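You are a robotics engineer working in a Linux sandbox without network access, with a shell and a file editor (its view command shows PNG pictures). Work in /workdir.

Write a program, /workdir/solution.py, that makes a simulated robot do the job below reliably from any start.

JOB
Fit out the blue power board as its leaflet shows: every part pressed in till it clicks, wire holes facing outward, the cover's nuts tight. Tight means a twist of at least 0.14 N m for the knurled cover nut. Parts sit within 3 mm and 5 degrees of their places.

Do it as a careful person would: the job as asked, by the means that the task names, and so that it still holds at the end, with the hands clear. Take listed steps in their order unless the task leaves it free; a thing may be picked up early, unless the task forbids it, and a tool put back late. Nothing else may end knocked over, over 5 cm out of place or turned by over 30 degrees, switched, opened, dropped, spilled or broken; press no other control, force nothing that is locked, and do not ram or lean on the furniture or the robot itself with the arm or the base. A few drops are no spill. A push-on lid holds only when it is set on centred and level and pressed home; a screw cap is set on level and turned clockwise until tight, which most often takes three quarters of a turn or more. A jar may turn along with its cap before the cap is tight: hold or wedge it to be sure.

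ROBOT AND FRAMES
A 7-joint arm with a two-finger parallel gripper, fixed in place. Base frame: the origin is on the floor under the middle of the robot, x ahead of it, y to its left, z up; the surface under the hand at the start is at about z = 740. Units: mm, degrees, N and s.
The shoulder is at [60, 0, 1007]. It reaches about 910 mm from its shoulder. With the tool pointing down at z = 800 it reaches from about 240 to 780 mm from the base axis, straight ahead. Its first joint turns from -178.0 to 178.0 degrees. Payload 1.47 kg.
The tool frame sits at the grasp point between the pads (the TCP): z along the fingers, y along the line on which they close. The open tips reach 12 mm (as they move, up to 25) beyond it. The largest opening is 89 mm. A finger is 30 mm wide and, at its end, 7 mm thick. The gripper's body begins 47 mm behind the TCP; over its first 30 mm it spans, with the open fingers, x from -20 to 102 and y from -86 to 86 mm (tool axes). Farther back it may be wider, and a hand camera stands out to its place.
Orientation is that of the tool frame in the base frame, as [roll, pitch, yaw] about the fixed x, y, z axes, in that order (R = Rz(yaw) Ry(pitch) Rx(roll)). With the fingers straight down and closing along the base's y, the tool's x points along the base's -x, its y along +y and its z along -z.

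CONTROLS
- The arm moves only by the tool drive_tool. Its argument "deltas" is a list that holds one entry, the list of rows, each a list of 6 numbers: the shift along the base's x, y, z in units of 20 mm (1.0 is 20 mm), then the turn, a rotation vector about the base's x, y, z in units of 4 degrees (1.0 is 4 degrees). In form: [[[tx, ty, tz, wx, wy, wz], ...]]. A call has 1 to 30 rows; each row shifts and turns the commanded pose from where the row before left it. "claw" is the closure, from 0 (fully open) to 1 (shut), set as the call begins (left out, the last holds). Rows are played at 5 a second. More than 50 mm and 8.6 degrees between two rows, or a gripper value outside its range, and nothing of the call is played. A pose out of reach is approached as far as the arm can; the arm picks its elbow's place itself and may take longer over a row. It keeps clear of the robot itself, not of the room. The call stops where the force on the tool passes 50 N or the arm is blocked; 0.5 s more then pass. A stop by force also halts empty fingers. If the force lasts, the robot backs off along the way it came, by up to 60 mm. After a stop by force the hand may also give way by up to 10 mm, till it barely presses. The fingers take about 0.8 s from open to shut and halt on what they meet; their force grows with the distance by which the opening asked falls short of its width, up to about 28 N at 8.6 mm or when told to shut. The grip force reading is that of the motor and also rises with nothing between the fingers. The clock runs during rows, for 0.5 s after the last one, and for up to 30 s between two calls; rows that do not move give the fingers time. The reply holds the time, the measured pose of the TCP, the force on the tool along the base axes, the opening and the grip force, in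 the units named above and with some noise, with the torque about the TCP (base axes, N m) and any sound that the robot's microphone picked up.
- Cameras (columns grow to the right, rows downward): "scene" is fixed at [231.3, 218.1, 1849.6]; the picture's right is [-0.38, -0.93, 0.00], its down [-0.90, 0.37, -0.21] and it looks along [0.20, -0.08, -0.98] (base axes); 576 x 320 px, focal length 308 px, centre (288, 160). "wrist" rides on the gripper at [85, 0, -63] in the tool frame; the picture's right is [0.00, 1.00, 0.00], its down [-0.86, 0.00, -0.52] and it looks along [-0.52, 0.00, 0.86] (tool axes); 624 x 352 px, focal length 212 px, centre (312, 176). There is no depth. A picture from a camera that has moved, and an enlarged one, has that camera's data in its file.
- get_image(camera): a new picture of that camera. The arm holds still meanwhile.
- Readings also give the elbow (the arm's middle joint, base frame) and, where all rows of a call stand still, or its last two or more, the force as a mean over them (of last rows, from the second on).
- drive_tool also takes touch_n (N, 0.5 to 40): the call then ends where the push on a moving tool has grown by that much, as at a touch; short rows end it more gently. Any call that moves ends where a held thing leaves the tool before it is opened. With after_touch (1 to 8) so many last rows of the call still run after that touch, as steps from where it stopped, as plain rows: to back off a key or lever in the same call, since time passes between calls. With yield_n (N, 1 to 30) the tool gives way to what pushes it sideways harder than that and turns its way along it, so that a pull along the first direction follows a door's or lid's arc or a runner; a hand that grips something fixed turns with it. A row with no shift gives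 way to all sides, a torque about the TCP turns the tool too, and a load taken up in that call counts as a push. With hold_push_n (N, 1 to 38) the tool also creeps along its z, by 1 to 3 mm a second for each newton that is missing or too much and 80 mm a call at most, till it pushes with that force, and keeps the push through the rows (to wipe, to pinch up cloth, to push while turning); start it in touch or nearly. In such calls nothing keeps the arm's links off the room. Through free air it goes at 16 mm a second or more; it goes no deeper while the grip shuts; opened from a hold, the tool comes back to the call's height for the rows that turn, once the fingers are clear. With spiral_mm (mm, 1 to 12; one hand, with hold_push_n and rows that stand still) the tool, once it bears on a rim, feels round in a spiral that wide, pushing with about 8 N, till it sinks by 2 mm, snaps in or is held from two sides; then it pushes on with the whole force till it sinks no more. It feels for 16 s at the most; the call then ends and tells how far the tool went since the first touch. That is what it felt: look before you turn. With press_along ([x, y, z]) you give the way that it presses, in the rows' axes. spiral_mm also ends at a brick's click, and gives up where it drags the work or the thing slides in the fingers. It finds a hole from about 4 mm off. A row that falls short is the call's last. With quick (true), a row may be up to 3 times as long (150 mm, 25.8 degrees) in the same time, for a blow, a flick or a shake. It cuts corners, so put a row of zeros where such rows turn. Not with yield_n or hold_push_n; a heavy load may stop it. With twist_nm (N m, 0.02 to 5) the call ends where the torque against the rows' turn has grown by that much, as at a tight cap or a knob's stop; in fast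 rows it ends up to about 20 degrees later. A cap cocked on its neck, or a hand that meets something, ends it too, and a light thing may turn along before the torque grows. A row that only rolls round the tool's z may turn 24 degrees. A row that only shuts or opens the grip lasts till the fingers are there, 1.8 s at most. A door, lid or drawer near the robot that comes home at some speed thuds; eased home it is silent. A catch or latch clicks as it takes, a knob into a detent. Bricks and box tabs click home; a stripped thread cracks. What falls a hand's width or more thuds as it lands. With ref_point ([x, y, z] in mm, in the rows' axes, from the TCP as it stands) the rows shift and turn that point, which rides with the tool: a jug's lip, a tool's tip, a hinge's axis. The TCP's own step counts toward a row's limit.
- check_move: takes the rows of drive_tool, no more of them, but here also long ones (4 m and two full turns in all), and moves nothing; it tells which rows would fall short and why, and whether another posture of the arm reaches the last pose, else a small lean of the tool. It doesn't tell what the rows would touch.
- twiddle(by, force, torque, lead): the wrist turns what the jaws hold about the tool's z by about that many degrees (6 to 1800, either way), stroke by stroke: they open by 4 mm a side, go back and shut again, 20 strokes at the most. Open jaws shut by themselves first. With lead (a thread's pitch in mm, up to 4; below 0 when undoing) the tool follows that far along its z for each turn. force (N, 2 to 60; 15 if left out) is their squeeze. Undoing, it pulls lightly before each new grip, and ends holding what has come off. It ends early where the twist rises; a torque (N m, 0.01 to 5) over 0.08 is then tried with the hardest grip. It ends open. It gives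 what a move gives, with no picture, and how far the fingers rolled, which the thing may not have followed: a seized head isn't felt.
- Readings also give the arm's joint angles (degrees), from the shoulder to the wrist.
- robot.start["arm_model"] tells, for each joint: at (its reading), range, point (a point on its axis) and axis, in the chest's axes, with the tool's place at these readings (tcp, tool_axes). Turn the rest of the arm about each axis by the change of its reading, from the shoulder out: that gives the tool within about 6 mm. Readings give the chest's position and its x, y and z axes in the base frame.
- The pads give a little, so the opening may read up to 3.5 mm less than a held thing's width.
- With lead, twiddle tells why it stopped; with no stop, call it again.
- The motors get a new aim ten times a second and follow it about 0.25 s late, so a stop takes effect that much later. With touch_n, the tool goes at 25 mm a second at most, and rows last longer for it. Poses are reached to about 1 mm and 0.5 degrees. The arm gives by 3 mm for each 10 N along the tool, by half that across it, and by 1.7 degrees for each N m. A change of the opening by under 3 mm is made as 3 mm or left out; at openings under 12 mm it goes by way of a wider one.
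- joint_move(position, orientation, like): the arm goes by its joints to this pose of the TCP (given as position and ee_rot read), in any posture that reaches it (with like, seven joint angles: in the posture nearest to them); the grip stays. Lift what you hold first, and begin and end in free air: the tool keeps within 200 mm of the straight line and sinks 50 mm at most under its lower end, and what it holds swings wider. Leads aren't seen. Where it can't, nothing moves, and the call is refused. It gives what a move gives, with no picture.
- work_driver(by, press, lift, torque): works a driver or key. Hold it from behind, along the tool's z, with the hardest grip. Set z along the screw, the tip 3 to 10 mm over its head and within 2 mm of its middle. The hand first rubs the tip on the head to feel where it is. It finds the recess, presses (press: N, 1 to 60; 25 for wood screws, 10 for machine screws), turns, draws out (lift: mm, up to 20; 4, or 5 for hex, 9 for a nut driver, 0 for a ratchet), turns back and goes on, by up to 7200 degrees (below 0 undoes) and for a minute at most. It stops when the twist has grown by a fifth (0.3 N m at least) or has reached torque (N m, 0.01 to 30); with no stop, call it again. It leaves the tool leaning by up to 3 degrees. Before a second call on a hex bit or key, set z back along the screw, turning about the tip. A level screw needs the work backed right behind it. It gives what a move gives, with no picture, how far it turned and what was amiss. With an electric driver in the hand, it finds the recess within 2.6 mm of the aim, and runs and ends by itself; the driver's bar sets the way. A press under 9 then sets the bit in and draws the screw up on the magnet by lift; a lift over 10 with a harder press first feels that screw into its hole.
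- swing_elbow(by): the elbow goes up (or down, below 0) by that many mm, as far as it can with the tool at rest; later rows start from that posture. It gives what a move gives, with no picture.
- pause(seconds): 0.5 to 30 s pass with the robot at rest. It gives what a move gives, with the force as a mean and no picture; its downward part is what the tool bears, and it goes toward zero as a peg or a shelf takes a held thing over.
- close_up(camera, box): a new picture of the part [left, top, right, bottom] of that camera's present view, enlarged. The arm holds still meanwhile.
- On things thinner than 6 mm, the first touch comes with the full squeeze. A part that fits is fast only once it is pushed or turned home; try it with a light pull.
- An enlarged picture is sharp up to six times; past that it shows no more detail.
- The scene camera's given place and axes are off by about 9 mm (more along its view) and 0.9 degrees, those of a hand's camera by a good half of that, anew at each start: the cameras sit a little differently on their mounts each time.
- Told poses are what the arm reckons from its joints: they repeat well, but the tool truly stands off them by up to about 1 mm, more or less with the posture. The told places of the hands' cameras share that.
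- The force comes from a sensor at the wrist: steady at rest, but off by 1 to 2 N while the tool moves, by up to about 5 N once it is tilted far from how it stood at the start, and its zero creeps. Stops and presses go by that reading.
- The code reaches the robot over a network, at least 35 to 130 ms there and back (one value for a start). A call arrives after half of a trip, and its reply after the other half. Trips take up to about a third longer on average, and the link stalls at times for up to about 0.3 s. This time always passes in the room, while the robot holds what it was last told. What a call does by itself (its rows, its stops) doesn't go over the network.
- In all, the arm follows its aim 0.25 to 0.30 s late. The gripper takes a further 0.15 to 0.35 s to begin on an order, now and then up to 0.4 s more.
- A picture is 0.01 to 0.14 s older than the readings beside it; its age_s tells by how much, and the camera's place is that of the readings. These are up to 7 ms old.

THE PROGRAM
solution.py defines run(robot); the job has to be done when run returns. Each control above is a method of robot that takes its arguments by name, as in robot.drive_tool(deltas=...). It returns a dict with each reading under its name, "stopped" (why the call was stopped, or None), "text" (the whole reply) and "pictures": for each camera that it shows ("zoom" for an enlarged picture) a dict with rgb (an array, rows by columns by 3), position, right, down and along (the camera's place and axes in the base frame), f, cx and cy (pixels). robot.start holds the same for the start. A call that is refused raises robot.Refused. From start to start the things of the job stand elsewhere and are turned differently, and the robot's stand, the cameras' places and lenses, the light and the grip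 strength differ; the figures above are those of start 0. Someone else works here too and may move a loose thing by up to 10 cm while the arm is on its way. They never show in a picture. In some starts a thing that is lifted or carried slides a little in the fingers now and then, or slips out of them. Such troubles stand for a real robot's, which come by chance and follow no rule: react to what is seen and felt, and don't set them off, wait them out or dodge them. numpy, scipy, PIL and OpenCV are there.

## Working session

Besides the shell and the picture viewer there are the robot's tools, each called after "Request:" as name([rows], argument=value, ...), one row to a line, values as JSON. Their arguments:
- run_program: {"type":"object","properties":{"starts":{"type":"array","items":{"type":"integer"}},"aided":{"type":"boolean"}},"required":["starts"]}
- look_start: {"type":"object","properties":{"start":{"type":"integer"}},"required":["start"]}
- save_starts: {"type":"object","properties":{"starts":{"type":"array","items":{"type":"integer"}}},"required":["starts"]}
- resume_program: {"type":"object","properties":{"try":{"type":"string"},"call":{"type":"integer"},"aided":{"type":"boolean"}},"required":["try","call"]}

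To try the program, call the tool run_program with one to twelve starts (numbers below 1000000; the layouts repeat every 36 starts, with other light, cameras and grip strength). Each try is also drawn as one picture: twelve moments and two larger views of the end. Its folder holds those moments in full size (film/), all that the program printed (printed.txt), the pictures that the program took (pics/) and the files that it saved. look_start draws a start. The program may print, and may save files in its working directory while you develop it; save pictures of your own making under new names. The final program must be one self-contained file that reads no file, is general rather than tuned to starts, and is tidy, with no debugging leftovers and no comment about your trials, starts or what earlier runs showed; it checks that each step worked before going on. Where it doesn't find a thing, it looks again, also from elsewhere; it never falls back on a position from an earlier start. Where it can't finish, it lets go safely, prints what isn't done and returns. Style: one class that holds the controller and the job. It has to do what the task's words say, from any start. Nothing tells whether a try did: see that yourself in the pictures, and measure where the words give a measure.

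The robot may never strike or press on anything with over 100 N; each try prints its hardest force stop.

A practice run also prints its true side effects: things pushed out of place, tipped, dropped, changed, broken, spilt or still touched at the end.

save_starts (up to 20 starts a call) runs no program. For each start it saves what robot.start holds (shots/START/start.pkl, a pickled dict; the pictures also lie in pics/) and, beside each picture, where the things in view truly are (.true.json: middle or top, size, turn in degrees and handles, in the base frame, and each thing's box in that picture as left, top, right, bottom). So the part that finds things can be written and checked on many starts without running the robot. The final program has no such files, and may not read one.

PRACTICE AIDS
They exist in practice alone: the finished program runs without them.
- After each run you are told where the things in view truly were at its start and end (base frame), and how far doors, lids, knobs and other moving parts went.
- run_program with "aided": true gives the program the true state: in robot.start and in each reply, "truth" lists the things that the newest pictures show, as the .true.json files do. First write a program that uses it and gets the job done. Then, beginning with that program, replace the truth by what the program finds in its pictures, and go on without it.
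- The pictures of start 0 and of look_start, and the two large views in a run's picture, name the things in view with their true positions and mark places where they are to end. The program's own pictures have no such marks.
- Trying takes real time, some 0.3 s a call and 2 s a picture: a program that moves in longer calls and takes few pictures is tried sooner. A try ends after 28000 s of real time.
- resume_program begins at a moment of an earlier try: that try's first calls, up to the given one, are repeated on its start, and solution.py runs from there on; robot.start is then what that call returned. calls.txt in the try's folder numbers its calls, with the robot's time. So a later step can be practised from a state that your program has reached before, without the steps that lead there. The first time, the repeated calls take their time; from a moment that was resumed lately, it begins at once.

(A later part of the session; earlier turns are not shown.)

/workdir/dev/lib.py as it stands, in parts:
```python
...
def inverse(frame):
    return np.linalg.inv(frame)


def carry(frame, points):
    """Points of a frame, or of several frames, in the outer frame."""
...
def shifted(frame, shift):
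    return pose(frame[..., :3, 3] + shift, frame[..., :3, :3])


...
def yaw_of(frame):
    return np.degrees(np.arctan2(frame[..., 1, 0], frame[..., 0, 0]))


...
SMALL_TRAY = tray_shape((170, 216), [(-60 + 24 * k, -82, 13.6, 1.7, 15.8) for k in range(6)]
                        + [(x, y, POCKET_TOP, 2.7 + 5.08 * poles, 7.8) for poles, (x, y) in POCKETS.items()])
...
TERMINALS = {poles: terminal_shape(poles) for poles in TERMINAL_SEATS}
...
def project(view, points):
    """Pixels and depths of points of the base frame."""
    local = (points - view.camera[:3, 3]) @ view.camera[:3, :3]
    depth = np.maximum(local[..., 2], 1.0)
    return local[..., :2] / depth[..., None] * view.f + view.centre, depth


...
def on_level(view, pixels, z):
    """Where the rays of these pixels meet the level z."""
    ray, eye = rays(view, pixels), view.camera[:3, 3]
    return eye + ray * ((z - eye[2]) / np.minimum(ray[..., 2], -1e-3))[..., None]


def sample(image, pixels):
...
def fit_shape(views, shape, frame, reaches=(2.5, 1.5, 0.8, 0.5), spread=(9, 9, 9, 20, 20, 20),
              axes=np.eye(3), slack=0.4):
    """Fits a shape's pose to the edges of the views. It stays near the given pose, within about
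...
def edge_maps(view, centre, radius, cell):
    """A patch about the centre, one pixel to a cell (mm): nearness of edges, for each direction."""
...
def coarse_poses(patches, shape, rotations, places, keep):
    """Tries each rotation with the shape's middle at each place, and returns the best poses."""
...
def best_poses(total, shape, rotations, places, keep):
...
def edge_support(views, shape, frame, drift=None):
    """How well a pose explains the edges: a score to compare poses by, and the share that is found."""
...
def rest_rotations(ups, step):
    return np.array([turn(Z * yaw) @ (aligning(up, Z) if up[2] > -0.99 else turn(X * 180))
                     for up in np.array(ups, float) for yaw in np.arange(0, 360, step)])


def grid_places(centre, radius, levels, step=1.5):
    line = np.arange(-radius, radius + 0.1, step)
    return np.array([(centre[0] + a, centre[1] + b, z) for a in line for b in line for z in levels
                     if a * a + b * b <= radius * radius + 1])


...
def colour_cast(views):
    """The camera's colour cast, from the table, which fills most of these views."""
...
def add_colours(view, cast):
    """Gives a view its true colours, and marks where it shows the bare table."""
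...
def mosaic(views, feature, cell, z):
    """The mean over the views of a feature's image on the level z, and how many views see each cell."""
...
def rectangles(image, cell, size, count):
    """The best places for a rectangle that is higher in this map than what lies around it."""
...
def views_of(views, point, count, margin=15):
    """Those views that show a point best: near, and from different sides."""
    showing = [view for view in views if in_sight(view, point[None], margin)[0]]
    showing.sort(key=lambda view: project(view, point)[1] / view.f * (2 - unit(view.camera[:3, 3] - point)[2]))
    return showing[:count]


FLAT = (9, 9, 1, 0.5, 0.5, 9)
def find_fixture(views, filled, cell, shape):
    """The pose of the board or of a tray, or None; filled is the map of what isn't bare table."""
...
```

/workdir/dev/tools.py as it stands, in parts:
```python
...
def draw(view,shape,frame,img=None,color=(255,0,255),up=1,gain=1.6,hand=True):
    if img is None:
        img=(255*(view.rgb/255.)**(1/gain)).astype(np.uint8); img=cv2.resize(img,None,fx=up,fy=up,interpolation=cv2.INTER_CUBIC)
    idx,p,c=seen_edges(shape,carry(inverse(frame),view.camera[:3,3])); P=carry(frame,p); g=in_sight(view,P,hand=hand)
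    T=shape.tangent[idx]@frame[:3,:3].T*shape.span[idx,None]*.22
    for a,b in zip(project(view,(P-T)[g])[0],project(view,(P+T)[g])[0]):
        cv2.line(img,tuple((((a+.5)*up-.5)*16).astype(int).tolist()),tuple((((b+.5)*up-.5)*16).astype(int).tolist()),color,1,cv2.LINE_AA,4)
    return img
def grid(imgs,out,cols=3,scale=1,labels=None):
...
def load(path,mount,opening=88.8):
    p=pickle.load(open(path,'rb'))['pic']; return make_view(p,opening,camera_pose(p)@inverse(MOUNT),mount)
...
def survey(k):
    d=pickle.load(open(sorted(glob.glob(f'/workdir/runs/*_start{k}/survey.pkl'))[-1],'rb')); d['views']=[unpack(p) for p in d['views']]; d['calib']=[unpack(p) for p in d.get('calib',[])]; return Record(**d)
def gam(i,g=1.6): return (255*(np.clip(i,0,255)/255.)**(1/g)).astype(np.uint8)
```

View /workdir/pics/a.png

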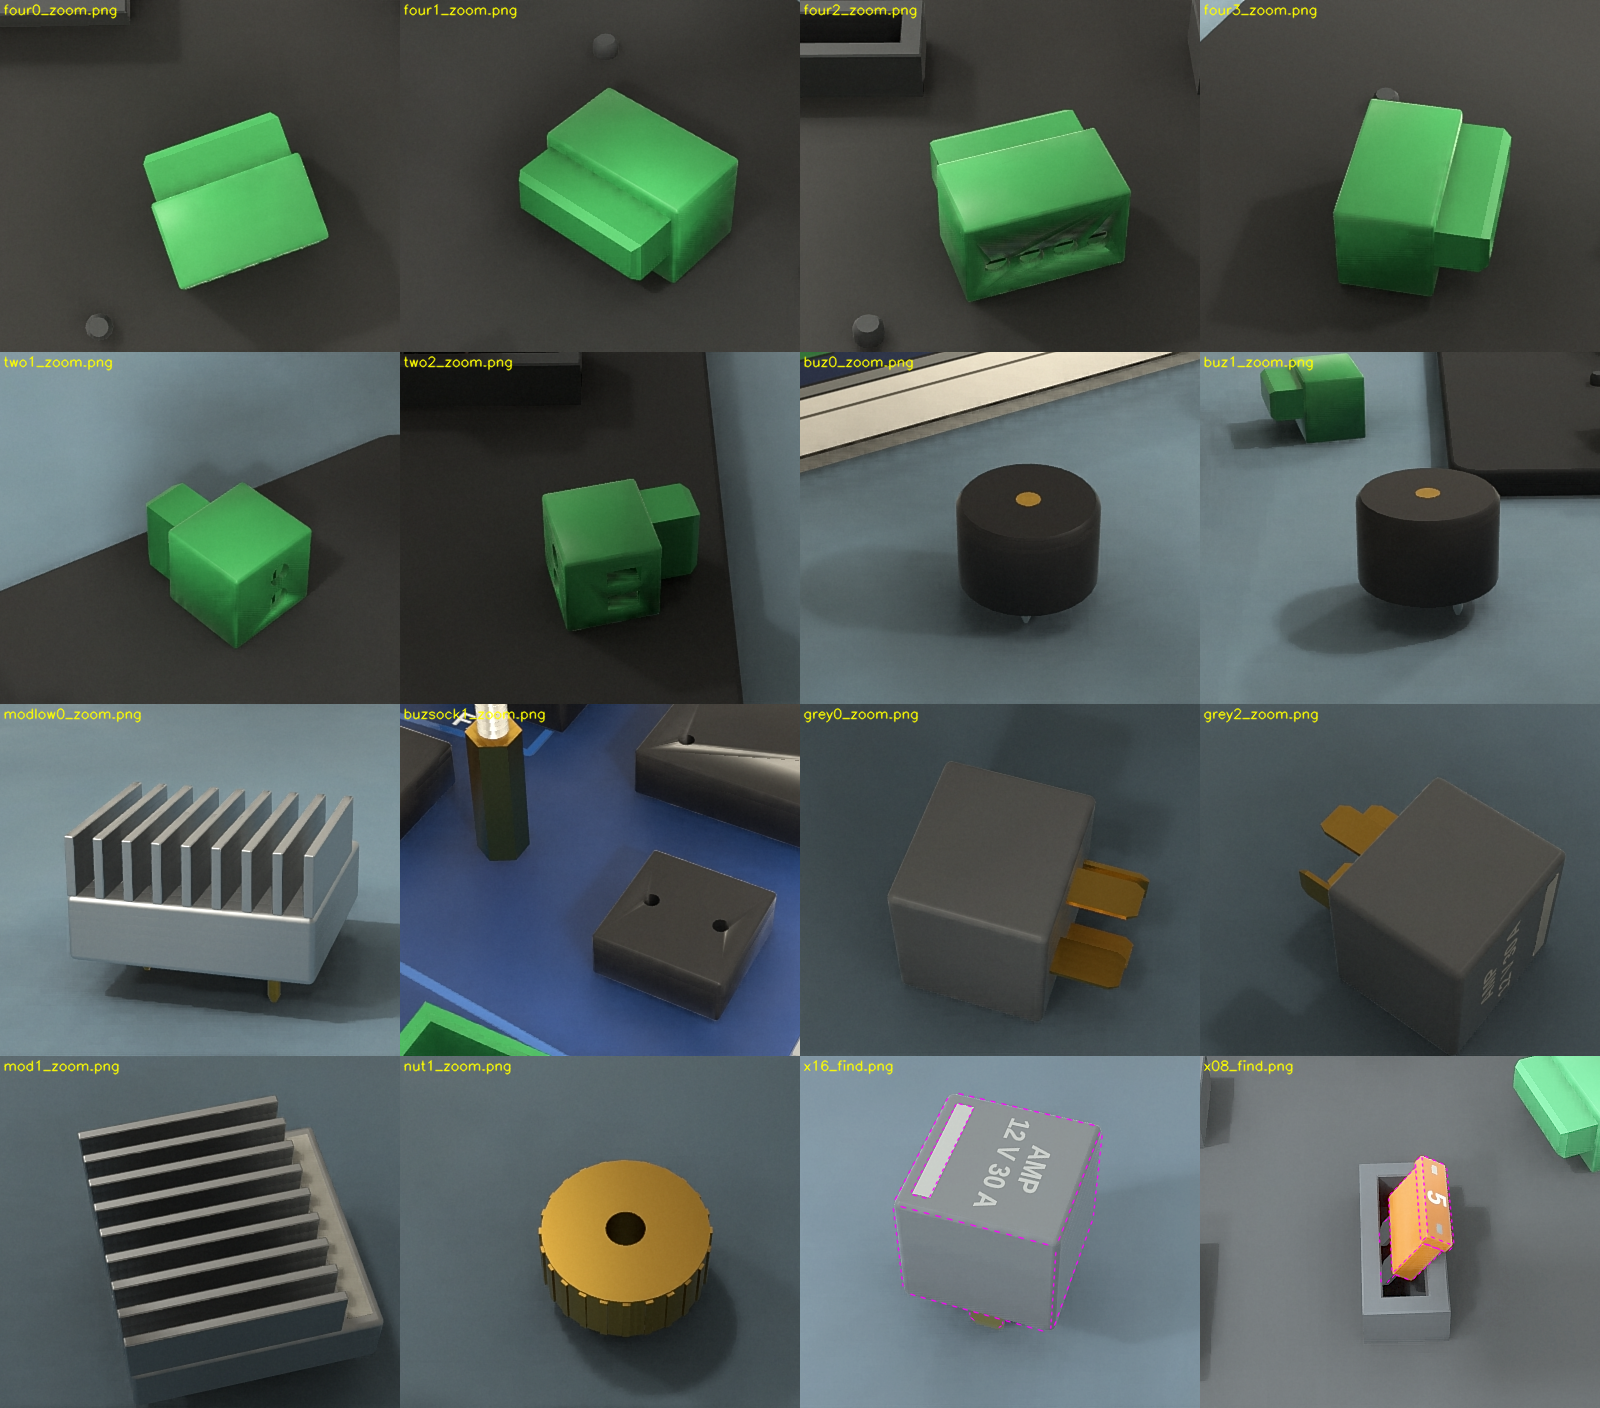

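```bash
cd /workdir && cat > dev/t.py <<'EOF'
from tools import *
mount=np.load('/workdir/dev/mount0.npy'); b='/workdir/runs/006_start0/'
out=[]
for n,poles,c in(('two',2,(645,-138,753)),('four',4,(633,-215,753))):
    V=[load(f'{b}{n}{i}_zoom.pkl',mount) for i in range(4)]; sh=TERMINALS[poles]; c=np.array(c,float); R=rest_rotations([X,-X,Y,-Y],8); pl=grid_places(c,3,[c[2]]); pat=[]
    for v in V:
        maps,cut,mid,zoom,half=edge_maps(v,c,45,.75); pat.append((v,np.array(maps+[0*maps[0]]).ravel(),mid,zoom,half))
    tot,_=coarse_poses(pat,sh,R,pl,0); o=[]
    for s,f in best_poses(tot,sh,R,pl,12):
        f,dr=fit_shape(V,sh,f); o.append((edge_support(V,sh,f,dr),f,dr))
    _,f,dr=max(o,key=lambda a:a[0][0]); u,w=np.meshgrid(np.arange(-15,15,.1),np.arange(15,-1,-.1)); u2,w2=np.meshgrid(np.arange(-15,15,.1),np.arange(8,-8,-.1))
    for v,d in zip(V,dr):
        e=carry(inverse(f),v.camera[:3,3]); 
        for nm,P,ok in(('front',np.stack([u,0*u-7.5,w],-1),e[1]<-50),('top',np.stack([u2,w2,0*u2+14],-1),e[2]>60)):
            if ok:
                im=gam(sample(v.rgb,project(v,P@f[:3,:3].T+f[:3,3]+d)[0]),2); im[::50,::5]=255; im[::5,::50]=255; out.append((nm,im))
    if n=='four':
        v=V[1]; print([on_level(v,np.array([624-112-x,352-y]),749) for x,y in((205,45),)],[on_level(V[0],np.array([624-112-97,352-326]),749)])
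grid([i for _,i in out],'/workdir/pics/a.png',4,labels=[n for n,_ in out])
d=survey(0); cast=colour_cast(d.views); [add_colours(v,cast) for v in d.views]; M,c=mosaic(d.views,lambda v:~v.bare,4,746)
d=survey(3); cast=colour_cast(d.views); [add_colours(v,cast) for v in d.views]; M,c=mosaic(d.views,lambda v:~v.bare,4,746)
f=find_fixture(d.views,M[...,0].astype(np.float32),4,SMALL_TRAY); u,w=np.meshgrid(np.arange(-90,90,.25),np.arange(110,30,-.25)); P=carry(f,np.stack([u,w,0*u+8],-1).reshape(-1,3)).reshape(u.shape+(3,))
im=gam(np.mean([sample(v.soft,project(v,P)[0]) for v in views_of(d.views,carry(f,(0,75,0)),2)],0)*2.5,1); im[::40,::8]=255; im[::8,::40]=255; cv2.imwrite('/workdir/pics/b.png',im[...,::-1])
EOF
cd dev; python3 t.py
```

```text
[array([ 650.16, -179.7 ,  749.  ])] [array([ 653.11, -236.18,  749.  ])]
    [ 580.87 -255.75] -88.0 0.86 0.34
```

View /workdir/pics/a.png

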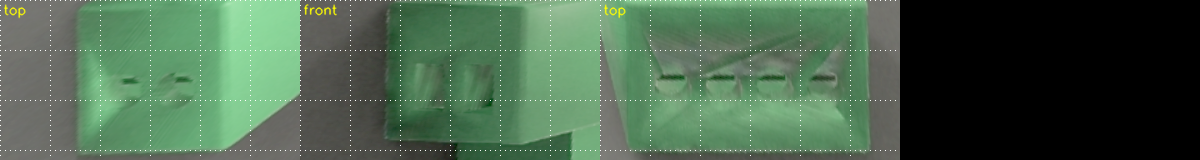

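View /workdir/pics/b.png

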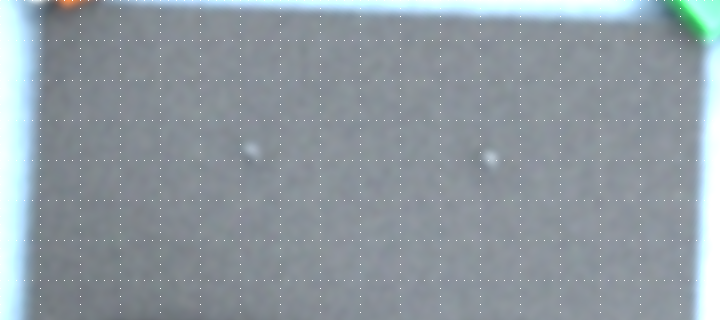

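```bash
cd /workdir && cat > dev/t.py <<'EOF'
from tools import *
d=survey(3); cast=colour_cast(d.views); [add_colours(v,cast) for v in d.views]; M,c=mosaic(d.views,lambda v:~v.bare,4,746)
r=rectangles(M[...,0].astype(np.float32),4,SMALL_TRAY.size,2); print([(s,f[:2,3],yaw_of(f)) for s,f in r])
f=find_fixture(d.views,M[...,0].astype(np.float32),4,SMALL_TRAY)
V=views_of(d.views,f[:3,3],3,-40); f,dr=fit_shape(V,SMALL_TRAY,f,(5,3,2,1.5,1),FLAT); print(f[:3,3],yaw_of(f),dr)
grid([draw(v,SMALL_TRAY,shifted(f,e),gain=2.2) for v,e in zip(V,dr)],'/workdir/pics/a.png',3)
EOF
cd dev; python3 t.py
```

```text
[(np.float64(0.8551854733771156), array([ 580., -256.]), np.float64(92.0)), (np.float64(0.8404548514183293), array([572., 224.]), np.float64(94.0))]
    [ 580.87 -255.75] -88.0 0.86 0.34
[ 581.12 -255.63  739.81] -87.8368032781213 [[ 0.02 -0.08 -0.  ]
 [ 0.21  0.09 -0.  ]
 [-0.23 -0.   -0.01]]
```

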